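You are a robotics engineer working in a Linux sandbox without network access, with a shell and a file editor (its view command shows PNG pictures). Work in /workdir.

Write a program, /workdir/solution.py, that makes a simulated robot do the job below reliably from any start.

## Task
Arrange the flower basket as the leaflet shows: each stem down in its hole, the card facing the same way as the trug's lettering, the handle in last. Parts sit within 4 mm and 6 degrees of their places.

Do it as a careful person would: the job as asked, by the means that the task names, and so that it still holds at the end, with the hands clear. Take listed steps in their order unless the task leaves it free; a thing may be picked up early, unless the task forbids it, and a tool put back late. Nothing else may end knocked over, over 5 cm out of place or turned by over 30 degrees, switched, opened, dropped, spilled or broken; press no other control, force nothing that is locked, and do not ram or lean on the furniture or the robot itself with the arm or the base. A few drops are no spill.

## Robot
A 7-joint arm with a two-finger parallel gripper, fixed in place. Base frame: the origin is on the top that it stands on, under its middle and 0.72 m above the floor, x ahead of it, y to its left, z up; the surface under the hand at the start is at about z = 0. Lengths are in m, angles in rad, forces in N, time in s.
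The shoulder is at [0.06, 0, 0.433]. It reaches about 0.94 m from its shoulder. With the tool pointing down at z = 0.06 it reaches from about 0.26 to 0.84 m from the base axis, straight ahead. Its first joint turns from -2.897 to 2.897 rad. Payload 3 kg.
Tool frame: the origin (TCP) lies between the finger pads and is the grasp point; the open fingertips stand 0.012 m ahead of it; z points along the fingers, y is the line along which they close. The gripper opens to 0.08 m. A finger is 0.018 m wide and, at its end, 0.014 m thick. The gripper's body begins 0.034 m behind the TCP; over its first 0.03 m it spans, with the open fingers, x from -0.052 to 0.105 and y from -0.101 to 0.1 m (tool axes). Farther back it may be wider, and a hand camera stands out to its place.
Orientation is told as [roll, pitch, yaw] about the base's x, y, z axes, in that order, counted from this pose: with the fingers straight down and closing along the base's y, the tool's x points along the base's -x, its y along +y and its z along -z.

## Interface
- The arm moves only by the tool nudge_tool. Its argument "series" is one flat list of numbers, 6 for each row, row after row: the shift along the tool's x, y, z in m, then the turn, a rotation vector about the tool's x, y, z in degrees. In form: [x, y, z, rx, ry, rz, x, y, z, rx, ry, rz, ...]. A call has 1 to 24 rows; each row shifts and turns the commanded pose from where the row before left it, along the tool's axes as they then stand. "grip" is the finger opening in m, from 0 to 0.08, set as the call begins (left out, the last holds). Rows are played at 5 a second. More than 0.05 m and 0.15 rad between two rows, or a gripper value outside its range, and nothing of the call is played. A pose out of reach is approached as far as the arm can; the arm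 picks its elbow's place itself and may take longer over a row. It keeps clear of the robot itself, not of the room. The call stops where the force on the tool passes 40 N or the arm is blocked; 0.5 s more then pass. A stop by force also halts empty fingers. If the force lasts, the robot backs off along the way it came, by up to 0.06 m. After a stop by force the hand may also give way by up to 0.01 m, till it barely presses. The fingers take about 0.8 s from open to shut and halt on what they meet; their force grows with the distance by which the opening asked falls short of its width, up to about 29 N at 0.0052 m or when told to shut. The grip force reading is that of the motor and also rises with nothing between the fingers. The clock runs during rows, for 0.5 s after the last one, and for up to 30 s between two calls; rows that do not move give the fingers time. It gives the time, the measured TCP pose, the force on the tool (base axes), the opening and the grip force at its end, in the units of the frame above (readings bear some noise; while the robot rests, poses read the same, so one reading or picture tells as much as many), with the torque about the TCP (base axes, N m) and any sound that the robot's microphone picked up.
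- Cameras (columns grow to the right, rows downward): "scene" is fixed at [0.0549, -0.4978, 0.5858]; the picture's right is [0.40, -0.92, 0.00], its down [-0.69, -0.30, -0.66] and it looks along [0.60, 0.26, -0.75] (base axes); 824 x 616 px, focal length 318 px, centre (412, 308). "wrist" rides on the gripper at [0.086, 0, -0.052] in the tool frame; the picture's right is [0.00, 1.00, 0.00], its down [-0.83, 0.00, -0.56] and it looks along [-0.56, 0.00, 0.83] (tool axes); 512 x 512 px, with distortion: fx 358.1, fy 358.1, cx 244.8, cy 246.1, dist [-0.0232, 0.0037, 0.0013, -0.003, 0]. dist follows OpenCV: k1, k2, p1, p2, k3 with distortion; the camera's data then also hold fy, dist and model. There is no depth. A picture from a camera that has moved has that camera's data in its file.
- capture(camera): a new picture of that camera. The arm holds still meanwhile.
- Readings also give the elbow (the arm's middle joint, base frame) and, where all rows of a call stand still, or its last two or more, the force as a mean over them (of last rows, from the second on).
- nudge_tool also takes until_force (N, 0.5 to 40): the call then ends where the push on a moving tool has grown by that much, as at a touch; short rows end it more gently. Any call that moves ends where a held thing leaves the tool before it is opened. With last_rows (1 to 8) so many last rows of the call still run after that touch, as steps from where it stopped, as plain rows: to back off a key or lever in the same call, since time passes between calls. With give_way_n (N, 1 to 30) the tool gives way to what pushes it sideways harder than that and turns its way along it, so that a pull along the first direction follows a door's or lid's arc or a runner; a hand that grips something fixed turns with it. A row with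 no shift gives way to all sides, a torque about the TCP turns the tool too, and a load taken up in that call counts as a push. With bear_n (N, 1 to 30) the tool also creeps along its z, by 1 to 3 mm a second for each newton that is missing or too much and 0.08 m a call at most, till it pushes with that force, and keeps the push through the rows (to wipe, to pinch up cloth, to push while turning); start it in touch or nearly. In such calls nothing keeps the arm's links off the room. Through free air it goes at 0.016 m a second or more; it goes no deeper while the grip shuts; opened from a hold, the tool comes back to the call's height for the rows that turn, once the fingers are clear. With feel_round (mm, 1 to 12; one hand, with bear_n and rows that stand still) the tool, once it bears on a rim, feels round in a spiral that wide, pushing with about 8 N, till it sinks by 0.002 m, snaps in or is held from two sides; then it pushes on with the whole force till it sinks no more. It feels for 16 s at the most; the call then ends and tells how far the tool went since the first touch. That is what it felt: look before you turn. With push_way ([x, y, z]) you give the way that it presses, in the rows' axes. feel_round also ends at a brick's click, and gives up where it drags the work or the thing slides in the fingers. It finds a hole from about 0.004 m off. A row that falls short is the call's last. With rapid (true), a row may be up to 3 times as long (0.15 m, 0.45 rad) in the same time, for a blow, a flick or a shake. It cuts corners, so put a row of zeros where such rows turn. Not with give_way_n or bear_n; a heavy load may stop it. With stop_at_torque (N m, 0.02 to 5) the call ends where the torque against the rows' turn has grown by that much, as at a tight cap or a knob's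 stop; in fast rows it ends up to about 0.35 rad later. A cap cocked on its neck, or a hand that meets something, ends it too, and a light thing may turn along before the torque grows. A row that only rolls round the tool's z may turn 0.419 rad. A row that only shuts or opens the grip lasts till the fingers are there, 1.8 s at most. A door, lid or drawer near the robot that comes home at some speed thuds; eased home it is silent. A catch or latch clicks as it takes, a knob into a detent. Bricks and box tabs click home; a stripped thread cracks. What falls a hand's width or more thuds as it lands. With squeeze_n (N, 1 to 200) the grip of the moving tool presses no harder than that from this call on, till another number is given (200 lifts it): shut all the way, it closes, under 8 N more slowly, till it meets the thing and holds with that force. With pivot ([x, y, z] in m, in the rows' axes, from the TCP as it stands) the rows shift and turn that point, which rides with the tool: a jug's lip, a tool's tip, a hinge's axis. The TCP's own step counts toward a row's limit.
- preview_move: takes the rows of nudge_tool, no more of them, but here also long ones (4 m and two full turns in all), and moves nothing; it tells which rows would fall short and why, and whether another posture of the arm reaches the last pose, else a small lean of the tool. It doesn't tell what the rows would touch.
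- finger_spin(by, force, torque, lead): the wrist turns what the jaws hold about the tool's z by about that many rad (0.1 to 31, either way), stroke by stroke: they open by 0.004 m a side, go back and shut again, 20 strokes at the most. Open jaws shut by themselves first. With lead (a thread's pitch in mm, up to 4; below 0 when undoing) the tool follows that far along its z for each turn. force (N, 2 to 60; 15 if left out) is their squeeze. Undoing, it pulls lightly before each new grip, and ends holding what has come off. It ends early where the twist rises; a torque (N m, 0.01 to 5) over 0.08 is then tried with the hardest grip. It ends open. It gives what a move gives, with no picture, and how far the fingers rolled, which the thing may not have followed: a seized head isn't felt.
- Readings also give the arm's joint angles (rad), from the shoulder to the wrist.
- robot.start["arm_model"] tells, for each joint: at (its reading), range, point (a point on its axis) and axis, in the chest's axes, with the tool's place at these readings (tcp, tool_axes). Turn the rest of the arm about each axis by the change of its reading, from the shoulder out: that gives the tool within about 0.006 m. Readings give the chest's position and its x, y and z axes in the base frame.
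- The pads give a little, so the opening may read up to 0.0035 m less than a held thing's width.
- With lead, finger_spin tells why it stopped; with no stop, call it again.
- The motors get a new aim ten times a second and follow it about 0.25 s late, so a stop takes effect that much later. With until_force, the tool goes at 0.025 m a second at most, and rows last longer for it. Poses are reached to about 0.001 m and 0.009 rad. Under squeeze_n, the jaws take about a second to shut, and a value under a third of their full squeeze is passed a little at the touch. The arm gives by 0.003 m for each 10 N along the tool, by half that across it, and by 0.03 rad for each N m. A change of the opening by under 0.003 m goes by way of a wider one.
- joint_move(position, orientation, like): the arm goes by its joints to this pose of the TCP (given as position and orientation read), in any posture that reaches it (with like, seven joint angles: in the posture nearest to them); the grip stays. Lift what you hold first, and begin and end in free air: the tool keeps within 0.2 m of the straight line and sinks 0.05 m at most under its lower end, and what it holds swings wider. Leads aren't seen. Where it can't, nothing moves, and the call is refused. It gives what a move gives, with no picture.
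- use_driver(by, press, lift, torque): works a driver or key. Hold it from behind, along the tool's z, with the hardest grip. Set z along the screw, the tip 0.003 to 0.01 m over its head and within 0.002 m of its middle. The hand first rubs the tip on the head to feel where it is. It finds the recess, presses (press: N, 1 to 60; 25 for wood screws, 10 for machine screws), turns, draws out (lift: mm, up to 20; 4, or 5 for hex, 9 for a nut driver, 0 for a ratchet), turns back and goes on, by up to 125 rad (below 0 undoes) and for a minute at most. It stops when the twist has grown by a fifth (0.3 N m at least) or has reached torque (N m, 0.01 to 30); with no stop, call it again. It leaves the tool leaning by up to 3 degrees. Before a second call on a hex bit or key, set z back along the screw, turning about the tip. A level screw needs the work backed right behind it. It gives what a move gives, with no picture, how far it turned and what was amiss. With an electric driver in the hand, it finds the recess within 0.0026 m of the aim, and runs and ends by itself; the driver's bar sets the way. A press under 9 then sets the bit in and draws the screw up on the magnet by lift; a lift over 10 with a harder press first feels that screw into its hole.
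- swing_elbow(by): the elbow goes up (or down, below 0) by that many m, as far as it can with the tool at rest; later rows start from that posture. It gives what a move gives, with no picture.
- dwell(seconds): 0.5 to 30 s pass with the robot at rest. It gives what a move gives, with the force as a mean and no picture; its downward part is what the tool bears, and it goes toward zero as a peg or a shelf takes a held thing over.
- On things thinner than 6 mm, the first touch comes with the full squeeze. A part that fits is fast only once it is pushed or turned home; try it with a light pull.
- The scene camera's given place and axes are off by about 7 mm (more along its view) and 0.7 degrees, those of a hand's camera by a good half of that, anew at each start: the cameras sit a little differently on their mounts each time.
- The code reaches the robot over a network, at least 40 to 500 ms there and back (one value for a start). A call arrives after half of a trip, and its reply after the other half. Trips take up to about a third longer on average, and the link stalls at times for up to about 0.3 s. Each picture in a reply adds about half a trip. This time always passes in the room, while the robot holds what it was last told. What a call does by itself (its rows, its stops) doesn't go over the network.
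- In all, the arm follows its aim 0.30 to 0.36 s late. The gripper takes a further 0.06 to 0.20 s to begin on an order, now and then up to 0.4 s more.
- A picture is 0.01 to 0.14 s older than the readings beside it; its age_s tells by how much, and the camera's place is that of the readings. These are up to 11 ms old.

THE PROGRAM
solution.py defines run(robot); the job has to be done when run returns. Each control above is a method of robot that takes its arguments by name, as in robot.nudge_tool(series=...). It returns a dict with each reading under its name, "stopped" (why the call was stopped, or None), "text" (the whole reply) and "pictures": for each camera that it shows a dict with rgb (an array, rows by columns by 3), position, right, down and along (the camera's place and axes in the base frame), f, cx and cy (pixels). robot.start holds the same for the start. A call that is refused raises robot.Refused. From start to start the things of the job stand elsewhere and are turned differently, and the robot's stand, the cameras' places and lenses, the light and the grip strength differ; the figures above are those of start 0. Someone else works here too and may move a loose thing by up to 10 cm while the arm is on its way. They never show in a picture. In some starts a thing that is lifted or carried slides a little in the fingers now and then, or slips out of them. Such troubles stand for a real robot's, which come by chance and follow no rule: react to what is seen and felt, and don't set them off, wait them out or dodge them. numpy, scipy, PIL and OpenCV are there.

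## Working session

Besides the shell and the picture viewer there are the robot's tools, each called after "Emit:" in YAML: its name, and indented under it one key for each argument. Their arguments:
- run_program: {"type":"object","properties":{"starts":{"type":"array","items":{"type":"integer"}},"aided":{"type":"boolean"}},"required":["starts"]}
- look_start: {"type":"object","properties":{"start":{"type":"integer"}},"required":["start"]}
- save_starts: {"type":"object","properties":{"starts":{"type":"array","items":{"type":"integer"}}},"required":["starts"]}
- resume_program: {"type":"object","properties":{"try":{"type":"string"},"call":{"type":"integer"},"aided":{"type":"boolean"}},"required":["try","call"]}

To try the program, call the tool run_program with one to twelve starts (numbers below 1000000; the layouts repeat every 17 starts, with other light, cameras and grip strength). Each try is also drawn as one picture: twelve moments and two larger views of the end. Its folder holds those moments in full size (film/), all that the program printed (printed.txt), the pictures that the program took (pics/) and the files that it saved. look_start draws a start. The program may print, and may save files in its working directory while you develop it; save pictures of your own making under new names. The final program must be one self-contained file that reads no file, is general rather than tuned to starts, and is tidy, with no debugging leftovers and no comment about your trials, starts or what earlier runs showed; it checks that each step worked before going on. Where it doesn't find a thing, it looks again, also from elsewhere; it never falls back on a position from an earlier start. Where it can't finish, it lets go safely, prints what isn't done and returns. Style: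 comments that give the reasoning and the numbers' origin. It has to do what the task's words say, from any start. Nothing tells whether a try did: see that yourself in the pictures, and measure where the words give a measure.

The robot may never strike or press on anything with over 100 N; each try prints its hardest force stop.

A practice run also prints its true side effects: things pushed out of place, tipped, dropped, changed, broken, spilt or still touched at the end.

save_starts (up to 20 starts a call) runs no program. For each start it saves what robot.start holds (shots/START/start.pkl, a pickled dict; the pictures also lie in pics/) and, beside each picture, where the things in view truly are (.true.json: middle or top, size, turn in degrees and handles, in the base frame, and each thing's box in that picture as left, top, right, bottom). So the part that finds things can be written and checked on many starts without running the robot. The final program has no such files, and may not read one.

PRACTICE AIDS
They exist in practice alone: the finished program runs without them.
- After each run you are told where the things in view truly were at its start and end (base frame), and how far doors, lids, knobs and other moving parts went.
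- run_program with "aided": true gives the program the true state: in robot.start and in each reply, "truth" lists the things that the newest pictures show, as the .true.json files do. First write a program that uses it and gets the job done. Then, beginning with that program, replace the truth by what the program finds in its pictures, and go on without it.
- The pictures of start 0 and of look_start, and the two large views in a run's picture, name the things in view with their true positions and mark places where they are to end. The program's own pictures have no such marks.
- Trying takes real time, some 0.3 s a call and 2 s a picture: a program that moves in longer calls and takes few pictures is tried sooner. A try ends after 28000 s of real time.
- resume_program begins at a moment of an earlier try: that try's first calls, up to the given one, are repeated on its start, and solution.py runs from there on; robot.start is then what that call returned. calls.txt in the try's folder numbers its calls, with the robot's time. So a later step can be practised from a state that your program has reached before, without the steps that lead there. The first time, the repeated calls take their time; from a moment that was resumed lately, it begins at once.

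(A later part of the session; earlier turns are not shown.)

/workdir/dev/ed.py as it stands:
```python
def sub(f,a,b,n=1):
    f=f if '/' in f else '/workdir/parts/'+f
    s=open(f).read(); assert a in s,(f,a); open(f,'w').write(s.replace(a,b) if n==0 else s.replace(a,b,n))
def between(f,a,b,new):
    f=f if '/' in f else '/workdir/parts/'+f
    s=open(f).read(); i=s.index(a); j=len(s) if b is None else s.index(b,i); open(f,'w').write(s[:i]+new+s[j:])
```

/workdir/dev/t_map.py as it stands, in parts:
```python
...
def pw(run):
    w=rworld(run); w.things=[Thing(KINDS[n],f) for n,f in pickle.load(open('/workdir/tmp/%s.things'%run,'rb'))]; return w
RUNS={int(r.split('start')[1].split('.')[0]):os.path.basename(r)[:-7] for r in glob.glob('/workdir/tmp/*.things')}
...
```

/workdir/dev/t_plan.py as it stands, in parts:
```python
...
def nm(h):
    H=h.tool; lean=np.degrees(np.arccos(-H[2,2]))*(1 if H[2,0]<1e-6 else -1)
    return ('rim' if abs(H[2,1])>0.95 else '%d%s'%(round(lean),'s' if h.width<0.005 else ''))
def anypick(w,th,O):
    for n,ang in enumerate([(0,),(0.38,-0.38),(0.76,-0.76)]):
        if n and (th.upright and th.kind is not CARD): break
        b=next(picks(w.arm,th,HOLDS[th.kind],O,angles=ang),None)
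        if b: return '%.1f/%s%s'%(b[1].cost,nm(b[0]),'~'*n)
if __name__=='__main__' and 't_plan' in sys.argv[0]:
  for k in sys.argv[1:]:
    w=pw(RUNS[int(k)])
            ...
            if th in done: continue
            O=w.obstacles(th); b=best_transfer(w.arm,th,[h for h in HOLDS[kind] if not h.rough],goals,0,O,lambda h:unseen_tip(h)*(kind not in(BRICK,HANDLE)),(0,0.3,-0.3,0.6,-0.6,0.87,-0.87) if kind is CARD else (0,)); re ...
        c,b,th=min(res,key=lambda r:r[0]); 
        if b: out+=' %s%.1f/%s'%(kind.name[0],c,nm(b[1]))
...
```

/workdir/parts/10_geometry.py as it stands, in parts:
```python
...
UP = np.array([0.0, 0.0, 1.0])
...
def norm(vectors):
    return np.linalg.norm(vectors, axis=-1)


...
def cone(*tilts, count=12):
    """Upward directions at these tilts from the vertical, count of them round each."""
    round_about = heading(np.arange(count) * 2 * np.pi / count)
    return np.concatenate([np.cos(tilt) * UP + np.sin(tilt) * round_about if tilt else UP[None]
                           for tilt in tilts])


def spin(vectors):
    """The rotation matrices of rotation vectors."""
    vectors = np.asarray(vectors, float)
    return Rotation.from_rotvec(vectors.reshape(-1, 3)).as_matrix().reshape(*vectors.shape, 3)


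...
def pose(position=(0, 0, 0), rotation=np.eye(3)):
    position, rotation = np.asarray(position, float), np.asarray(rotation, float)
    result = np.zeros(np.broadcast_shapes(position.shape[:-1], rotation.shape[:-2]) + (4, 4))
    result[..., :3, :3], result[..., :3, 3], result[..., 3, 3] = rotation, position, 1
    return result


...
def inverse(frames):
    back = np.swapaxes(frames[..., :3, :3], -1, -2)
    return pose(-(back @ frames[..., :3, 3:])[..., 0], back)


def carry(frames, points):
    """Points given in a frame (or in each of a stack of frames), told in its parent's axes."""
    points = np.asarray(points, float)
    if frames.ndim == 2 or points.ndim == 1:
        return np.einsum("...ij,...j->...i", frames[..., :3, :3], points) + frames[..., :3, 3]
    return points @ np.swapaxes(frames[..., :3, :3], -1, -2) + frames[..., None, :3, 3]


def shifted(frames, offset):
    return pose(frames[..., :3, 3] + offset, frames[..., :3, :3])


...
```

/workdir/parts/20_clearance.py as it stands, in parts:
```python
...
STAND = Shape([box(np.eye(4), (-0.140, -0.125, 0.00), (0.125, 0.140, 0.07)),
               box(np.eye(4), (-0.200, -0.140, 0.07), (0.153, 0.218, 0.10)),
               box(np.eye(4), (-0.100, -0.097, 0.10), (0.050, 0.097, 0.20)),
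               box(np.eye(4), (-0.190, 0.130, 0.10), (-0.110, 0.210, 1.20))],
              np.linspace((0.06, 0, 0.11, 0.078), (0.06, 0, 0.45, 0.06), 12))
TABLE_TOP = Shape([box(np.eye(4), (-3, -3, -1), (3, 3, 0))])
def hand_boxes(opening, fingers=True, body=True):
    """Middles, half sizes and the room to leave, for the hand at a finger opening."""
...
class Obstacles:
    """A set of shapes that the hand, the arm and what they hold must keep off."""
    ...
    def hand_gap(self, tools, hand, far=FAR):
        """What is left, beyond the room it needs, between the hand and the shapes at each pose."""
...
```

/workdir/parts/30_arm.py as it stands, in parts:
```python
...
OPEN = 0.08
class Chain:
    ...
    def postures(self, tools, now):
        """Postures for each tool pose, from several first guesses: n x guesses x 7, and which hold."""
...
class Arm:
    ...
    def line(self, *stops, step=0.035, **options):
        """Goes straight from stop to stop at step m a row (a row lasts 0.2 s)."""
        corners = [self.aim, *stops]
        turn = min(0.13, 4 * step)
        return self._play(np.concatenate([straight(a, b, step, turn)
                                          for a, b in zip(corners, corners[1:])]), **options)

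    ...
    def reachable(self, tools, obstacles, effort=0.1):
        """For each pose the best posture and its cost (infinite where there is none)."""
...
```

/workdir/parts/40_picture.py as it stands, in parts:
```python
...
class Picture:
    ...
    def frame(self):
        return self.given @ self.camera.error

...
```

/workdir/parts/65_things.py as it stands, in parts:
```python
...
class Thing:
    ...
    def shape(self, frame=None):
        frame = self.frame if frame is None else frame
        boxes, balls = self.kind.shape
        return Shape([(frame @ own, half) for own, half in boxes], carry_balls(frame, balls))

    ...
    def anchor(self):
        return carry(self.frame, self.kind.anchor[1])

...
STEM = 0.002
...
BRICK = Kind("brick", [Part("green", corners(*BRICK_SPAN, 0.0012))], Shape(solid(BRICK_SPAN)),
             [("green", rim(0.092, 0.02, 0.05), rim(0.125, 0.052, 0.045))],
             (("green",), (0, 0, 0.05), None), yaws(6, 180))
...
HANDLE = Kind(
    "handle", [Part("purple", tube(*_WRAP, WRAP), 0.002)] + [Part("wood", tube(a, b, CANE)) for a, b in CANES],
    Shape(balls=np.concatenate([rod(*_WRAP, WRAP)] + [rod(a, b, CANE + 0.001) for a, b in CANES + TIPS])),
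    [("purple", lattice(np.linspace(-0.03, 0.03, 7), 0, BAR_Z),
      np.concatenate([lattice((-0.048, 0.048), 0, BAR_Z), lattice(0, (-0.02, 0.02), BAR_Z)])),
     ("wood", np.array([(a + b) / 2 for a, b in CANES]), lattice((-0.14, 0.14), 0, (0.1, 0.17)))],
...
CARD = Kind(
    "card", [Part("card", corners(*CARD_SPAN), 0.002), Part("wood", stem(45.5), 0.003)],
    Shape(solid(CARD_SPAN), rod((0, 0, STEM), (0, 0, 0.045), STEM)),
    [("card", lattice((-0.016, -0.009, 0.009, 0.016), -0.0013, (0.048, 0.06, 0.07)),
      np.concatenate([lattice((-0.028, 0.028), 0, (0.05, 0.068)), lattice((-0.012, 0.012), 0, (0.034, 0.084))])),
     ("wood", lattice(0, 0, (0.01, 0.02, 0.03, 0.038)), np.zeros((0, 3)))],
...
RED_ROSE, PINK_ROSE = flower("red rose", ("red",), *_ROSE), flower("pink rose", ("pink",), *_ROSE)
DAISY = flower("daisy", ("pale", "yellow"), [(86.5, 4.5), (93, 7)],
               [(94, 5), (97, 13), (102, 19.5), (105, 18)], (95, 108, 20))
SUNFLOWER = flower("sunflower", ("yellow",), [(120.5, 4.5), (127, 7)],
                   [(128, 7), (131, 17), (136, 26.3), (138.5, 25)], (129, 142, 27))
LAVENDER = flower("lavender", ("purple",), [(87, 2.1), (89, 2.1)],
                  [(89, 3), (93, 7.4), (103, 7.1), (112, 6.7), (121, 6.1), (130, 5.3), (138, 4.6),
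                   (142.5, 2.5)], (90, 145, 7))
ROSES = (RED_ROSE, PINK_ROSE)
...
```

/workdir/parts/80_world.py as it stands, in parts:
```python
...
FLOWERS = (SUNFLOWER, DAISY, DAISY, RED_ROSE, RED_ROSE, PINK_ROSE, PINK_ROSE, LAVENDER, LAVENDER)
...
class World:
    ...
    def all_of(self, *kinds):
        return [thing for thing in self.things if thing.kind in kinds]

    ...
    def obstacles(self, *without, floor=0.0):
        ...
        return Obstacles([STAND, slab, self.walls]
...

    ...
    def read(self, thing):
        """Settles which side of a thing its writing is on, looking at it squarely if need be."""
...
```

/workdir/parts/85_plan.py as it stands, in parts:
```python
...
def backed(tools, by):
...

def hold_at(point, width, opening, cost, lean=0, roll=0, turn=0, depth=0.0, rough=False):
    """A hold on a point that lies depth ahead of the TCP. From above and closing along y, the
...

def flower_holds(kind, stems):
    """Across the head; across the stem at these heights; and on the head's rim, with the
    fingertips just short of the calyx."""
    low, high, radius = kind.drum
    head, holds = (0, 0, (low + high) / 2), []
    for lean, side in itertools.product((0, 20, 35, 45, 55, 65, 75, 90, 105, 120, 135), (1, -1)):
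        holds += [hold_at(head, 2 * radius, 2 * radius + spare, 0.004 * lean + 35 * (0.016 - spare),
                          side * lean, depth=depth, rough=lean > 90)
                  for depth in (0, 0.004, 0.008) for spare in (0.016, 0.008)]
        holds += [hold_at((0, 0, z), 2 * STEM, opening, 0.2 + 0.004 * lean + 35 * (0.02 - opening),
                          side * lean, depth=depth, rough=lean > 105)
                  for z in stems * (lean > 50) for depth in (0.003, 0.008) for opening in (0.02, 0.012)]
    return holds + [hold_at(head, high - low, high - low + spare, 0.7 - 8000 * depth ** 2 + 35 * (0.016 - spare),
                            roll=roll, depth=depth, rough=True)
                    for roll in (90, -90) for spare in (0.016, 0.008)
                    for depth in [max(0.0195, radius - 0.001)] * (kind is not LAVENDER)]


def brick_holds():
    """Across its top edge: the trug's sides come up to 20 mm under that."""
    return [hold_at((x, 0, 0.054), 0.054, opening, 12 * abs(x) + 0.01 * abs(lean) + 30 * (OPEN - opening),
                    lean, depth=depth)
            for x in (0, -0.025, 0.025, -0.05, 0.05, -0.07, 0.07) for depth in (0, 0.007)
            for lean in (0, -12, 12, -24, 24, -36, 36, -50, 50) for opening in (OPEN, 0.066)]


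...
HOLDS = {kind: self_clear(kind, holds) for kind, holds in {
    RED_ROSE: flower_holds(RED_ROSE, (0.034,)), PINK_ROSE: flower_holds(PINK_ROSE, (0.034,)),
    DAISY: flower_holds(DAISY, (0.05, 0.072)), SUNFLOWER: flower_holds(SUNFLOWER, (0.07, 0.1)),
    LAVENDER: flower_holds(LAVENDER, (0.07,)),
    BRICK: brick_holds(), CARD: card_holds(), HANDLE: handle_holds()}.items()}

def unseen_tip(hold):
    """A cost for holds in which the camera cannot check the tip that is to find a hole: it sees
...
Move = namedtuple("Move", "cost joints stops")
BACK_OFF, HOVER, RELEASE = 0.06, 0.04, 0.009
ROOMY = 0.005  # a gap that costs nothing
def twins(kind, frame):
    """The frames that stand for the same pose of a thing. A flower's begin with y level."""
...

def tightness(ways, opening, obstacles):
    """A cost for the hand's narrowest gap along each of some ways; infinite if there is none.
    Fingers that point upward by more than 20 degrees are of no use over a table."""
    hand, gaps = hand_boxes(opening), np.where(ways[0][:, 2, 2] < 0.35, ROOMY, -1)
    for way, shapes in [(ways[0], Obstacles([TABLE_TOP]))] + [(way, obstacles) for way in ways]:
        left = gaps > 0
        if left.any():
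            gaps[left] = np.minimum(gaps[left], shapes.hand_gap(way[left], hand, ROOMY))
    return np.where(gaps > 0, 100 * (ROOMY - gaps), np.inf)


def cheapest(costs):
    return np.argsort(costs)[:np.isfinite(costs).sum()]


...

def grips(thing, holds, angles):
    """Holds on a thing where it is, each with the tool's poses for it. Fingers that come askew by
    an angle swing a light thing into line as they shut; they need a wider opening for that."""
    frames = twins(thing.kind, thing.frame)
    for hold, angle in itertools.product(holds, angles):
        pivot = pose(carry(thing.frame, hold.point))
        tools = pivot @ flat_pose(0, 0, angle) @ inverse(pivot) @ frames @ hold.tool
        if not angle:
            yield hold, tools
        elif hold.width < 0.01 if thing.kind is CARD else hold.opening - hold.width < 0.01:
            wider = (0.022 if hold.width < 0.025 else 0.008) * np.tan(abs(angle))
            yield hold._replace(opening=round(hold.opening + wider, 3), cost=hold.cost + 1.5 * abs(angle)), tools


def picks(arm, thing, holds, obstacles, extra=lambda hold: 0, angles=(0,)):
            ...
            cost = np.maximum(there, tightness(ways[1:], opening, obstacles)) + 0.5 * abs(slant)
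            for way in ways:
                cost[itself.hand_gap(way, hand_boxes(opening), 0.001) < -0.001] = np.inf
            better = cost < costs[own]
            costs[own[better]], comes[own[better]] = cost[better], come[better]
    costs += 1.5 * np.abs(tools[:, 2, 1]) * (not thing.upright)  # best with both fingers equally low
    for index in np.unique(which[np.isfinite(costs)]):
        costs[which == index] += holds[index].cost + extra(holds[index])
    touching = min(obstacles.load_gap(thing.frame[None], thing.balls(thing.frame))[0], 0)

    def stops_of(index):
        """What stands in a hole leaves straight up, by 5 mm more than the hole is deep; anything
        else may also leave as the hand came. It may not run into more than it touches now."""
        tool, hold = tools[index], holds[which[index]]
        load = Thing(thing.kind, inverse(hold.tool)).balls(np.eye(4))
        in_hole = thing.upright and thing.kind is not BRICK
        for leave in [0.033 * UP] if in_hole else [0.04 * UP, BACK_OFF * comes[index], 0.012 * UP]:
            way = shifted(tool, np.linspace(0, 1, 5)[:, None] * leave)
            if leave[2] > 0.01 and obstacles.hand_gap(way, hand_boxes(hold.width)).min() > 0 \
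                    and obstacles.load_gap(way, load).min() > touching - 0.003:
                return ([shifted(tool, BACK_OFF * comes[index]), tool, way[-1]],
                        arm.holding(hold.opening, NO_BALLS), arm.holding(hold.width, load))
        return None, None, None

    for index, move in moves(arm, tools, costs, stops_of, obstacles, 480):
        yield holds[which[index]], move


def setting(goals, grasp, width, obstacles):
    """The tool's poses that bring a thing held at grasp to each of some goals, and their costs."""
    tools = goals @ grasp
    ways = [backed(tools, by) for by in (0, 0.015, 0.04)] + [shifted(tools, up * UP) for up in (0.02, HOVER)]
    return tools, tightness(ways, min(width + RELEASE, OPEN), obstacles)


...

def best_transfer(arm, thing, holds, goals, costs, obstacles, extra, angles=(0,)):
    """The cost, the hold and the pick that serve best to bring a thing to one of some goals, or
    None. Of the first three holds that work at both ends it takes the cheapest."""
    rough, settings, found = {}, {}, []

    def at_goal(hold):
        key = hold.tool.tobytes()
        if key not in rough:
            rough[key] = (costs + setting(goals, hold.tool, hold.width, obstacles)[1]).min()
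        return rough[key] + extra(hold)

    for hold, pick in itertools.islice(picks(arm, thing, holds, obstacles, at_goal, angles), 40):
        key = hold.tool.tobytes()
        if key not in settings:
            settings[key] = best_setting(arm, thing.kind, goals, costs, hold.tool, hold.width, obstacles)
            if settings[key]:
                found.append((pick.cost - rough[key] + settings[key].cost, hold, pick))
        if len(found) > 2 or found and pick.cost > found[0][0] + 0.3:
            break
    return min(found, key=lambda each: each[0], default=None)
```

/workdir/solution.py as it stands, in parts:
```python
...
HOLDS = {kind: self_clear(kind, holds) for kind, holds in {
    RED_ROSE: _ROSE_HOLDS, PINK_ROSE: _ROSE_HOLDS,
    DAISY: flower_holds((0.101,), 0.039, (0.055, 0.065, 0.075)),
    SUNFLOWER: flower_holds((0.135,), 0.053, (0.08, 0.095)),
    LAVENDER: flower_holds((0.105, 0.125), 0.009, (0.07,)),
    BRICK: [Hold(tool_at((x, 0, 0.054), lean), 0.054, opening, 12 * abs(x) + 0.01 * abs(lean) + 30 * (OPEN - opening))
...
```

```bash
cd /workdir; cat > dev/t_diag.py <<'E'
exec(open('/workdir/dev/t_plan.py').read())
PN=['body1','body2','backbox','camera','boom','link','wrist']+['finger']*6
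def culprit(w,tool,opening,th):
    out=[]; hb=hand_boxes(opening)
    for name,s in [('stand',STAND),('table',TABLE_TOP),('walls',w.walls)]+[(t.kind.name,t.shape()) for t in w.things if t is not th]:
        for i in range(13):
            g=Obstacles([s]).hand_gap(tool[None],[a[i:i+1] for a in hb])[0]
            if g<0.0005: out.append('%s-%s %.1f'%(PN[i],name,1000*g))
    return out
def diag(k,kind,xy,angles=(0,0.38,-0.38,0.76,-0.76),drop=()):
    w=pw(RUNS[k]); th=min(w.all_of(kind),key=lambda t:norm(t.anchor[:2]-xy)); w.things=[t for t in w.things if t is th or t.kind not in drop]; O=w.obstacles(th); arm=w.arm
    holds,tools=zip(*grips(th,HOLDS[kind],angles)); which=np.repeat(np.arange(len(holds)),len(tools[0])); tools=np.concatenate(tools); op=np.array([h.opening for h in holds])[which]
    gap=np.full(len(tools),-1.); self_=gap.copy()
    for o in np.unique(op):
        m=np.flatnonzero((op==o)&(tools[:,2,2]<0.35)); m=m[Obstacles([TABLE_TOP]).hand_gap(tools[m],hand_boxes(o),0.01)>-0.003]
        if len(m): gap[m]=O.hand_gap(tools[m],hand_boxes(o),0.01); self_[m]=Obstacles([th.shape()]).hand_gap(tools[m],hand_boxes(o),0.01)
    print('==',k,kind.name,th.anchor,th.frame[:3,2].round(2),'clear',(gap>0).sum(),'self ok',((gap>0)&(self_>-0.001)).sum())
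    gap[self_<-0.001]=-1
    ok=np.argsort(-gap)[:150]; J,c=arm.reachable(tools[ok],O); J2,good=arm.chain.postures(tools[ok],arm.joints)
    print('  of clear: ik',(good.any(1)&(gap[ok]>0)).sum(),'body',(np.isfinite(c)&(gap[ok]>0)).sum())
    for n in list(range(3))+list(np.flatnonzero(np.isfinite(c))[:5]):
        i=ok[n]; h=holds[which[i]]; print('   ',nm(h),'c%.1f op%.3f'%(h.cost,h.opening),'z',tools[i,:3,2].round(2),'x',tools[i,:3,0].round(2),'gap %.1f'%(1000*gap[i]),'ik',good[n].any(),c[n].round(1),culprit(w,tools[i],op[i],th))
if 'diag' in sys.argv[0]:
  for a in [(1,RED_ROSE,(0.18,0)),(1,DAISY,(0.17,0.08)),(9,BRICK,(0,0),(0,)),(16,RED_ROSE,(0.45,0.72)),(6,CARD,(0,0),(0,0.3,-0.3,0.6,-0.6,0.87,-0.87)),(7,PINK_ROSE,(0.16,0.11))]: diag(*a)
E
cat tmp/plan.txt | tail -5; python3 dev/t_diag.py
```

```text
 9 brick:BLOCKED[ 0.14 -0.25] c0.6/9 p0.1/20 p(R2.1/rim) r1.0/55s r(R0.8/-90s) d0.3/35 d(R0.9/-105) s0.2/35 l0.1/20 l0.7/-20 h0.5/20 137s
13 b0.5/0 c0.5/9 p(R2.0/rim~) p(R1.1/105s) r2.3/-75s r(R2.1/rim~) d1.4/75s d(R1.0/rim) s0.3/35 l0.4/-20 l0.1/-20 h0.4/20 100s
16 b1.1/-24 c0.3/9 p1.3/-75s p(R1.3/-105s) r1.4/55s red rose:NONE[0.45 0.72] d2.0/-75 daisy:BLOCKED[0.42 0.41] s1.0/45 l0.0/0 l0.1/-20 h0.2/20 107s
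 0 b0.3/0 c0.1/9 p0.9/75 p(R0.7/rim) r0.5/55 r2.0/-65 d(R1.0/rim) d(R1.3/rim) s1.3/-75 l0.1/20 l0.2/20 h0.2/20 102s
 3 b1.5/12 c0.9/9 p(R1.5/90s~) p1.3/65s r0.9/65 r(R0.7/rim) d(R1.4/-105~) d(R1.2/rim) s1.1/-90 l0.1/0 l0.0/0 h0.3/35 89s
== 1 red rose [ 0.1807 -0.0012  0.015 ] [-0.56 -0.83 -0.  ] clear 0 self ok 0
  of clear: ik 0 body 0
    rim c2.1 op0.047 z [-0.7  -0.12 -0.71] x [-0.7  -0.12  0.71] gap -1.6 ik True 0.4 ['body2-trug -1.6', 'backbox-trug -1.5']
    -135 c2.5 op0.046 z [-0.69 -0.15 -0.71] x [-0.69 -0.15  0.71] gap -2.6 ik True 0.4 ['camera-stand -2.6', 'link-trug -0.6']
    -120s c2.0 op0.021 z [-0.54 -0.1  -0.84] x [-0.64 -0.59  0.48] gap -8.5 ik True 0.5 ['body1-stand -8.5', 'finger-table -0.7', 'backbox-trug -6.3', 'link-trug -1.7', 'body1-pink rose -6.3']
    rim c2.1 op0.047 z [-0.7  -0.12 -0.71] x [-0.7  -0.12  0.71] gap -1.6 ik True 0.4 ['body2-trug -1.6', 'backbox-trug -1.5']
    -135 c2.5 op0.046 z [-0.69 -0.15 -0.71] x [-0.69 -0.15  0.71] gap -2.6 ik True 0.4 ['camera-stand -2.6', 'link-trug -0.6']
    -120s c2.0 op0.021 z [-0.54 -0.1  -0.84] x [-0.64 -0.59  0.48] gap -8.5 ik True 0.5 ['body1-stand -8.5', 'finger-table -0.7', 'backbox-trug -6.3', 'link-trug -1.7', 'body1-pink rose -6.3']
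    rim c1.0 op0.026 z [-0.59  0.39 -0.71] x [-0.59  0.39  0.71] gap -13.4 ik True 0.3 ['body1-stand -12.7', 'body2-stand -9.2', 'body1-trug -13.4', 'body2-trug -7.4']
    rim c0.7 op0.034 z [-0.59  0.39 -0.71] x [-0.59  0.39  0.71] gap -13.4 ik True 0.3 ['body1-stand -12.7', 'body2-stand -9.2', 'body1-trug -13.4', 'body2-trug -7.4']
== 1 daisy [0.1683 0.0849 0.0204] [-0.76 -0.64  0.11] clear 1 self ok 1
  of clear: ik 1 body 1
    rim c2.1 op0.042 z [-0.51 -0.04 -0.86] x [-0.86  0.15  0.5 ] gap 4.4 ik True 0.6 []
    -120 c2.0 op0.056 z [-0.59  0.03 -0.81] x [-0.81  0.05  0.59] gap -3.3 ik True 0.5 ['camera-stand -0.9', 'backbox-trug -3.3', 'body1-flower board -0.2', 'finger-flower board -0.6', 'finger-flower board 0.4']
    -120 c2.4 op0.056 z [-0.59  0.03 -0.81] x [-0.81  0.05  0.59] gap -3.3 ik True 0.5 ['backbox-trug -3.3']
    rim c2.1 op0.042 z [-0.51 -0.04 -0.86] x [-0.86  0.15  0.5 ] gap 4.4 ik True 0.6 []
    -120 c2.0 op0.056 z [-0.59  0.03 -0.81] x [-0.81  0.05  0.59] gap -3.3 ik True 0.5 ['camera-stand -0.9', 'backbox-trug -3.3', 'body1-flower board -0.2', 'finger-flower board -0.6', 'finger-flower board 0.4']
    -120 c2.4 op0.056 z [-0.59  0.03 -0.81] x [-0.81  0.05  0.59] gap -3.3 ik True 0.5 ['backbox-trug -3.3']
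    -120 c1.9 op0.056 z [-0.59  0.03 -0.81] x [-0.81  0.05  0.59] gap -4.2 ik True 0.5 ['camera-stand -4.2', 'backbox-trug -3.3', 'body1-flower board -3.5', 'finger-flower board -3.9', 'finger-flower board 0.4']
    -120s c1.6 op0.021 z [-0.56 -0.19 -0.81] x [-0.77 -0.26  0.59] gap -6.5 ik True 0.4 ['camera-stand -3.9', 'body1-trug -2.9', 'body2-trug -6.5', 'body1-flower board -4.2', 'finger-flower board 0.3', 'finger-flower board -4.6', 'finger-flower board -5.8', 'finger-flower board -5.6']
== 9 brick [ 0.1391 -0.2451  0.058 ] [-0. -0.  1.] clear 12 self ok 12
  of clear: ik 12 body 12
    -36 c2.0 op0.066 z [-0.5  -0.32 -0.81] x [-0.68 -0.44  0.59] gap 1.6 ik True 0.8 []
    -36 c1.6 op0.080 z [-0.5  -0.32 -0.81] x [-0.68 -0.44  0.59] gap 1.6 ik True 0.8 []
    -36 c1.4 op0.080 z [-0.5  -0.32 -0.81] x [-0.68 -0.44  0.59] gap 1.4 ik True 0.8 []
    -36 c2.0 op0.066 z [-0.5  -0.32 -0.81] x [-0.68 -0.44  0.59] gap 1.6 ik True 0.8 []
    -36 c1.6 op0.080 z [-0.5  -0.32 -0.81] x [-0.68 -0.44  0.59] gap 1.6 ik True 0.8 []
    -36 c1.4 op0.080 z [-0.5  -0.32 -0.81] x [-0.68 -0.44  0.59] gap 1.4 ik True 0.8 []
    -36 c1.8 op0.066 z [-0.5  -0.32 -0.81] x [-0.68 -0.44  0.59] gap 1.4 ik True 0.8 []
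    0 c0.0 op0.080 z [ 0.  0. -1.] x [-0.84 -0.54 -0.  ] gap 0.8 ik True 0.5 []
== 16 red rose [0.4532 0.722  0.015 ] [-0.67 -0.75  0.  ] clear 34 self ok 23
  of clear: ik 0 body 0
    rim c2.1 op0.047 z [ 0.04 -0.5  -0.87] x [ 0.07 -0.86  0.5 ] gap 7.5 ik False inf []
    rim c2.1 op0.047 z [ 0.04 -0.5  -0.87] x [-0.07  0.86 -0.5 ] gap 7.5 ik False inf []
    105s c2.0 op0.021 z [-0.09 -0.24 -0.97] x [ 0.33  0.91 -0.26] gap 7.3 ik False inf []
== 6 card [ 0.1204 -0.2364  0.068 ] [-0.01  0.01  1.  ] clear 5 self ok 5
  of clear: ik 5 body 5
    -9 c0.0 op0.058 z [ 0.12 -0.12 -0.98] x [ 0.69 -0.7   0.17] gap 6.6 ik True 0.9 []
    9 c1.0 op0.058 z [ 0.12 -0.12 -0.98] x [-0.69  0.7  -0.17] gap 4.9 ik True 0.7 []
    -9 c0.3 op0.058 z [ 0.12 -0.12 -0.98] x [ 0.69 -0.7   0.17] gap 1.6 ik True 0.8 []
    -9 c0.0 op0.058 z [ 0.12 -0.12 -0.98] x [ 0.69 -0.7   0.17] gap 6.6 ik True 0.9 []
    9 c1.0 op0.058 z [ 0.12 -0.12 -0.98] x [-0.69  0.7  -0.17] gap 4.9 ik True 0.7 []
    -9 c0.3 op0.058 z [ 0.12 -0.12 -0.98] x [ 0.69 -0.7   0.17] gap 1.6 ik True 0.8 []
    -25 c0.1 op0.058 z [ 0.31 -0.31 -0.9 ] x [ 0.63 -0.64  0.44] gap 1.1 ik True 1.3 []
    9 c0.3 op0.058 z [ 0.12 -0.12 -0.98] x [-0.69  0.7  -0.17] gap 0.0 ik True 0.8 ['camera-stand 0.0']
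== 7 pink rose [0.1644 0.1137 0.0111] [-0.69 -0.73 -0.04] clear 1 self ok 0
  of clear: ik 0 body 0
    rim c2.1 op0.047 z [-0.71  0.03 -0.71] x [-0.71 -0.03  0.71] gap -0.7 ik True 0.3 ['body2-daisy -0.7']
    rim c2.1 op0.047 z [-0.5   0.03 -0.87] x [-0.87 -0.03  0.5 ] gap -1.6 ik True 0.5 ['camera-stand -1.6']
    -135 c2.5 op0.046 z [-0.68 -0.04 -0.74] x [-0.74 -0.04  0.68] gap -4.7 ik True 0.3 ['camera-stand -4.6', 'body2-daisy -4.7', 'backbox-daisy -1.8']
    rim c2.1 op0.047 z [-0.71  0.03 -0.71] x [-0.71 -0.03  0.71] gap -0.7 ik True 0.3 ['body2-daisy -0.7']
    rim c2.1 op0.047 z [-0.5   0.03 -0.87] x [-0.87 -0.03  0.5 ] gap -1.6 ik True 0.5 ['camera-stand -1.6']
    -135 c2.5 op0.046 z [-0.68 -0.04 -0.74] x [-0.74 -0.04  0.68] gap -4.7 ik True 0.3 ['camera-stand -4.6', 'body2-daisy -4.7', 'backbox-daisy -1.8']
    rim c2.1 op0.047 z [-0.5   0.03 -0.87] x [ 0.87  0.03 -0.5 ] gap -8.7 ik True 0.6 ['backbox-stand -8.7']
    120s c2.0 op0.021 z [-0.42 -0.19 -0.89] x [ 0.8   0.37 -0.46] gap -10.8 ik True 0.4 ['body1-stand -7.3', 'body2-stand -10.8', 'backbox-stand -3.7']
```

```bash
cd /workdir; cat > tmp/a.py <<'E'
exec(open('/workdir/dev/ed.py').read())
between('85_plan.py','def flower_holds(','def brick_holds(','''def flower_holds(kind, stems, tips):
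    """Across the head; across the stem at some heights, and roughly at some near the tip; and on
    the head's rim, with the fingertips just short of the calyx."""
    low, high, radius = kind.drum
    head, holds = (0, 0, (low + high) / 2), []
    for lean, side in itertools.product((0, 20, 35, 45, 55, 65, 75, 90, 105, 120, 135), (1, -1)):
        holds += [hold_at(head, 2 * radius, 2 * radius + spare, 0.004 * lean + 35 * (0.016 - spare),
                          side * lean, depth=depth, rough=lean > 90)
                  for depth in (0, 0.004, 0.008, 0.011)[:3 + (kind is LAVENDER)] for spare in (0.016, 0.008)]
        holds += [hold_at((0, 0, z), 2 * STEM, opening, 0.2 + 0.004 * lean + 35 * (0.02 - opening),
                          side * lean, depth=depth, rough=lean > 105 or z in tips)
                  for z in (stems + tips) * (lean > 50) for depth in (0.003, 0.008) for opening in (0.02, 0.012)]
    return holds + [hold_at(head, high - low, high - low + spare, 0.7 - 8000 * depth ** 2 + 35 * (0.016 - spare),
                            roll=roll, depth=depth, rough=True)
                    for roll in (90, -90) for spare in (0.016, 0.008)
                    for depth in [max(0.0195, radius - 0.001)] * (kind is not LAVENDER)]


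''')
between('85_plan.py','    RED_ROSE: flower_holds','    BRICK: brick_holds','''    **{rose: flower_holds(rose, (0.034,), (0.014,)) for rose in ROSES},
    DAISY: flower_holds(DAISY, (0.05, 0.072), (0.03,)),
    SUNFLOWER: flower_holds(SUNFLOWER, (0.07, 0.1), (0.04,)), LAVENDER: flower_holds(LAVENDER, (0.07,), ()),
''')
sub('85_plan.py',"BACK_OFF, HOVER, RELEASE = 0.06, 0.04, 0.009","BACK_OFF, HOVER, RELEASE = 0.06, 0.052, 0.009")
between('85_plan.py','def tightness(','def cheapest(','''def narrowest(ways, openings, obstacles, least=0.0):
    """The hand's narrowest gap along each of some ways, up to ROOMY. Once it is under least, the
    rest of a way is left out."""
    gaps, openings = np.full(len(ways[0]), ROOMY), np.broadcast_to(openings, len(ways[0]))
    for opening, way in itertools.product(np.unique(openings), ways):
        left = (gaps > least) & (openings == opening)
        if left.any():
            gaps[left] = np.minimum(gaps[left], obstacles.hand_gap(way[left], hand_boxes(opening), ROOMY))
    return gaps


def tightness(gaps):
    return np.where(gaps > 0, 100 * (ROOMY - gaps), np.inf)


def workable(tools, least=0.0):
    """A quick first test: the shut hand is over the table, the fingers point no more than 20
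    degrees upward, and the wrist, 0.21 m behind them, is within the arm's 0.8 m."""
    middles, halves, room = hand_boxes(0.01)
    lowest = tools[:, 2, :3] @ middles.T - np.abs(tools[:, 2, :3]) @ halves.T - room
    return (tools[:, 2, 3] + lowest.min(1) > least) & (tools[:, 2, 2] < 0.35) \\
        & (norm(carry(tools, (0, 0, -0.21)) - (0.06, 0, 0.433)) < 0.795)


''')
between('85_plan.py','def grips(','    touching = min(','''def turned(point, axis, angles):
    """The motions that turn things about a line."""
    return pose(point, spin(np.multiply.outer(angles, axis))) @ pose(-point)


def grips(thing, holds, askew):
    """Pairs of a hold and the tool's pose for it on a thing where it is. Fingers may also come
    askew, by up to 45 degrees, at a flower that lies or at the card's faces: they swing it into
    line as they shut, and need a wider opening for that."""
    frames, found = twins(thing.kind, thing.frame), []
    for hold in holds:
        tools, point = frames @ hold.tool, carry(thing.frame, hold.point)
        swings = hold.width < 0.01 if thing.kind is CARD else \\
            thing.kind in FLOWERS and not thing.upright and hold.opening - hold.width < 0.01
        for angle in (0, 0.38, -0.38, 0.76, -0.76)[:5 if askew and swings else 1]:
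            wider = (0.022 if hold.width < 0.025 else 0.008) * np.tan(abs(angle))
            own = hold._replace(opening=round(hold.opening + wider, 3), cost=hold.cost + 1.5 * abs(angle))
            swung = turned(point, UP, angle) @ tools
            found += [(own, tool) for tool in swung[workable(swung, -0.004)]]
    return found


def varied(thing, pairs, obstacles):
    """For a thing in a tight corner: holds that lie between the listed ones, by small random
    changes to those that come nearest to fitting."""
    chance, found = np.random.default_rng(0), []
    tools, openings = np.array([tool for _, tool in pairs]), [hold.opening for hold, _ in pairs]
    gaps = narrowest([tools], openings, obstacles, -1)
    for index in np.argsort([0.003 * hold.cost for hold, _ in pairs] - gaps)[:60]:
        hold, tool = pairs[index]
        is_flower, point = thing.kind in FLOWERS, carry(thing.frame, hold.point)
        for lean, roll, swing, side, depth in chance.uniform(-1, 1, (40, 5)):
            change = turned(carry(inverse(hold.tool), hold.point), (0, 1, 0), 0.13 * lean) \\
                @ pose((0.005 * side, 0, 0.002 * depth))
            swung = turned(point, UP, 0.15 * swing * is_flower) \\
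                @ turned(point, thing.frame[:3, 2], 0.13 * roll * is_flower)
            found.append((hold._replace(tool=hold.tool @ change, cost=hold.cost + 0.2), swung @ tool @ change))
    return found


def approaches(thing, tools, openings, obstacles):
    """For each pose the direction that the open hand best comes from, and a cost. That is along
    the fingers if it can be; their gap is a slot, so it may also be aslant."""
    itself, costs, comes = Obstacles([thing.shape()]), np.full(len(tools), np.inf), np.zeros((len(tools), 3))
    own = np.flatnonzero(workable(tools))
    own = own[narrowest([tools[own]], openings[own], obstacles) > 0]
    for direction in -np.concatenate([cone(0), cone(0.5, count=8), cone(1.1, count=2)]):
        slant = 0.5 * np.arccos(-direction[2])
        left = own[costs[own] > slant + 0.3]
        come = tools[left, :3, :3] @ direction
        ways = [shifted(tools[left], by * come) for by in (BACK_OFF, 0.02, 0, 0.008, 0.04)]
        cost = tightness(narrowest(ways, openings[left], obstacles)) + slant
        clear = np.flatnonzero(cost < costs[left])
        clear = clear[narrowest([way[clear] for way in ways], openings[left[clear]], itself, -0.001) > -0.001]
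        costs[left[clear]], comes[left[clear]] = cost[clear], come[clear]
    return comes, costs


def picks(arm, thing, pairs, obstacles, extra=lambda hold: 0):
    """Yields holds with the Move that picks a thing up in them; extra gives each a further cost."""
    holds, tools = [hold for hold, _ in pairs], np.reshape([tool for _, tool in pairs], (-1, 4, 4))
    comes, costs = approaches(thing, tools, np.array([hold.opening for hold in holds]), obstacles)
    costs += 1.5 * np.abs(tools[:, 2, 1]) * (not thing.upright)  # best with both fingers equally low
    for index in np.flatnonzero(np.isfinite(costs)):
        costs[index] += holds[index].cost + extra(holds[index])
''')
sub('85_plan.py',"tool, hold = tools[index], holds[which[index]]","tool, hold = tools[index], holds[index]")
sub('85_plan.py',"yield holds[which[index]], move","yield holds[index], move")
sub('85_plan.py',"[0.04 * UP, BACK_OFF * comes[index], 0.012 * UP]","[0.04 * UP, BACK_OFF * comes[index]]")
sub('85_plan.py','''    ways = [backed(tools, by) for by in (0, 0.015, 0.04)] + [shifted(tools, up * UP) for up in (0.02, HOVER)]
    return tools, tightness(ways, min(width + RELEASE, OPEN), obstacles)
''','''    costs, own = np.full(len(tools), np.inf), workable(tools)
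    ways = [backed(tools[own], by) for by in (0, 0.015, 0.04)] + [shifted(tools[own], up * UP) for up in (0.02, HOVER)]
    costs[own] = tightness(narrowest(ways, min(width + RELEASE, OPEN), obstacles))
    return tools, costs
''')
sub('85_plan.py',"def best_transfer(arm, thing, holds, goals, costs, obstacles, extra, angles=(0,)):","def best_transfer(arm, thing, pairs, goals, costs, obstacles, extra):")
sub('85_plan.py',"picks(arm, thing, holds, obstacles, at_goal, angles)","picks(arm, thing, pairs, obstacles, at_goal)")
between('/workdir/dev/t_plan.py','def anypick',"if __name__",'''def anypick(w,th,O):
    P=grips(th,HOLDS[th.kind],True)
    for n in (0,1):
        if n: P=varied(th,P,O)
        b=next(picks(w.arm,th,P,O),None)
        if b: return '%.1f/%s%s'%(b[1].cost,nm(b[0]),'*'*n)
''')
between('/workdir/dev/t_plan.py',"            O=w.obstacles(th); b=best","        c,b,th=min",'''            O=w.obstacles(th); b=best_transfer(w.arm,th,grips(th,[h for h in HOLDS[kind] if not h.rough],kind is CARD),goals,0,O,lambda h:unseen_tip(h)*(kind not in(BRICK,HANDLE))); res.append((b[0] if b else 99,b,th))
''')
E
python3 tmp/a.py
cat > tmp/a.py <<'E'
exec(open('/workdir/dev/t_plan.py').read())
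for k,kind,xy in [(1,RED_ROSE,(0.18,0)),(1,DAISY,(0.17,0.08)),(1,RED_ROSE,(0.31,0.34)),(9,BRICK,(0,0)),(16,RED_ROSE,(0.45,0.72)),(6,CARD,(0,0)),(7,PINK_ROSE,(0.16,0.11)),(2,PINK_ROSE,(0.43,0.41)),(12,PINK_ROSE,(0.23,0.04)),(16,DAISY,(0.42,0.41))][int(sys.argv[1])::2]:
    w=pw(RUNS[k]); th=min(w.all_of(kind),key=lambda t:norm(t.anchor[:2]-xy)); t0=time.time()
    a=anypick(w,th,w.obstacles(th)); t1=time.time()
    print(k,kind.name,xy,a,'%.0fs'%(t1-t0),'| without flowers',a or anypick(w,th,w.obstacles(th,*w.all_of(*FLOWERS))),flush=True)
E
export OMP_NUM_THREADS=1; python3 tmp/a.py 0 & python3 tmp/a.py 1; wait
```

```text
1 red rose (0.18, 0) 3.1/rim* 4s | without flowers 3.1/rim*
1 daisy (0.17, 0.08) 3.5/-123* 6s | without flowers 3.5/-123*
1 red rose (0.31, 0.34) None 3s | without flowers 1.4/rim
16 red rose (0.45, 0.72) None 4s | without flowers None
7 pink rose (0.16, 0.11) 2.6/rim* 4s | without flowers 2.6/rim*
9 brick (0, 0) 2.7/-36 15s | without flowers 2.7/-36
12 pink rose (0.23, 0.04) 1.8/-90 2s | without flowers 1.8/-90
6 card (0, 0) 1.2/5* 9s | without flowers 1.2/5*
2 pink rose (0.43, 0.41) 1.9/rim* 3s | without flowers 1.9/rim*
16 daisy (0.42, 0.41) 1.0/rim 1s | without flowers 1.0/rim
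```

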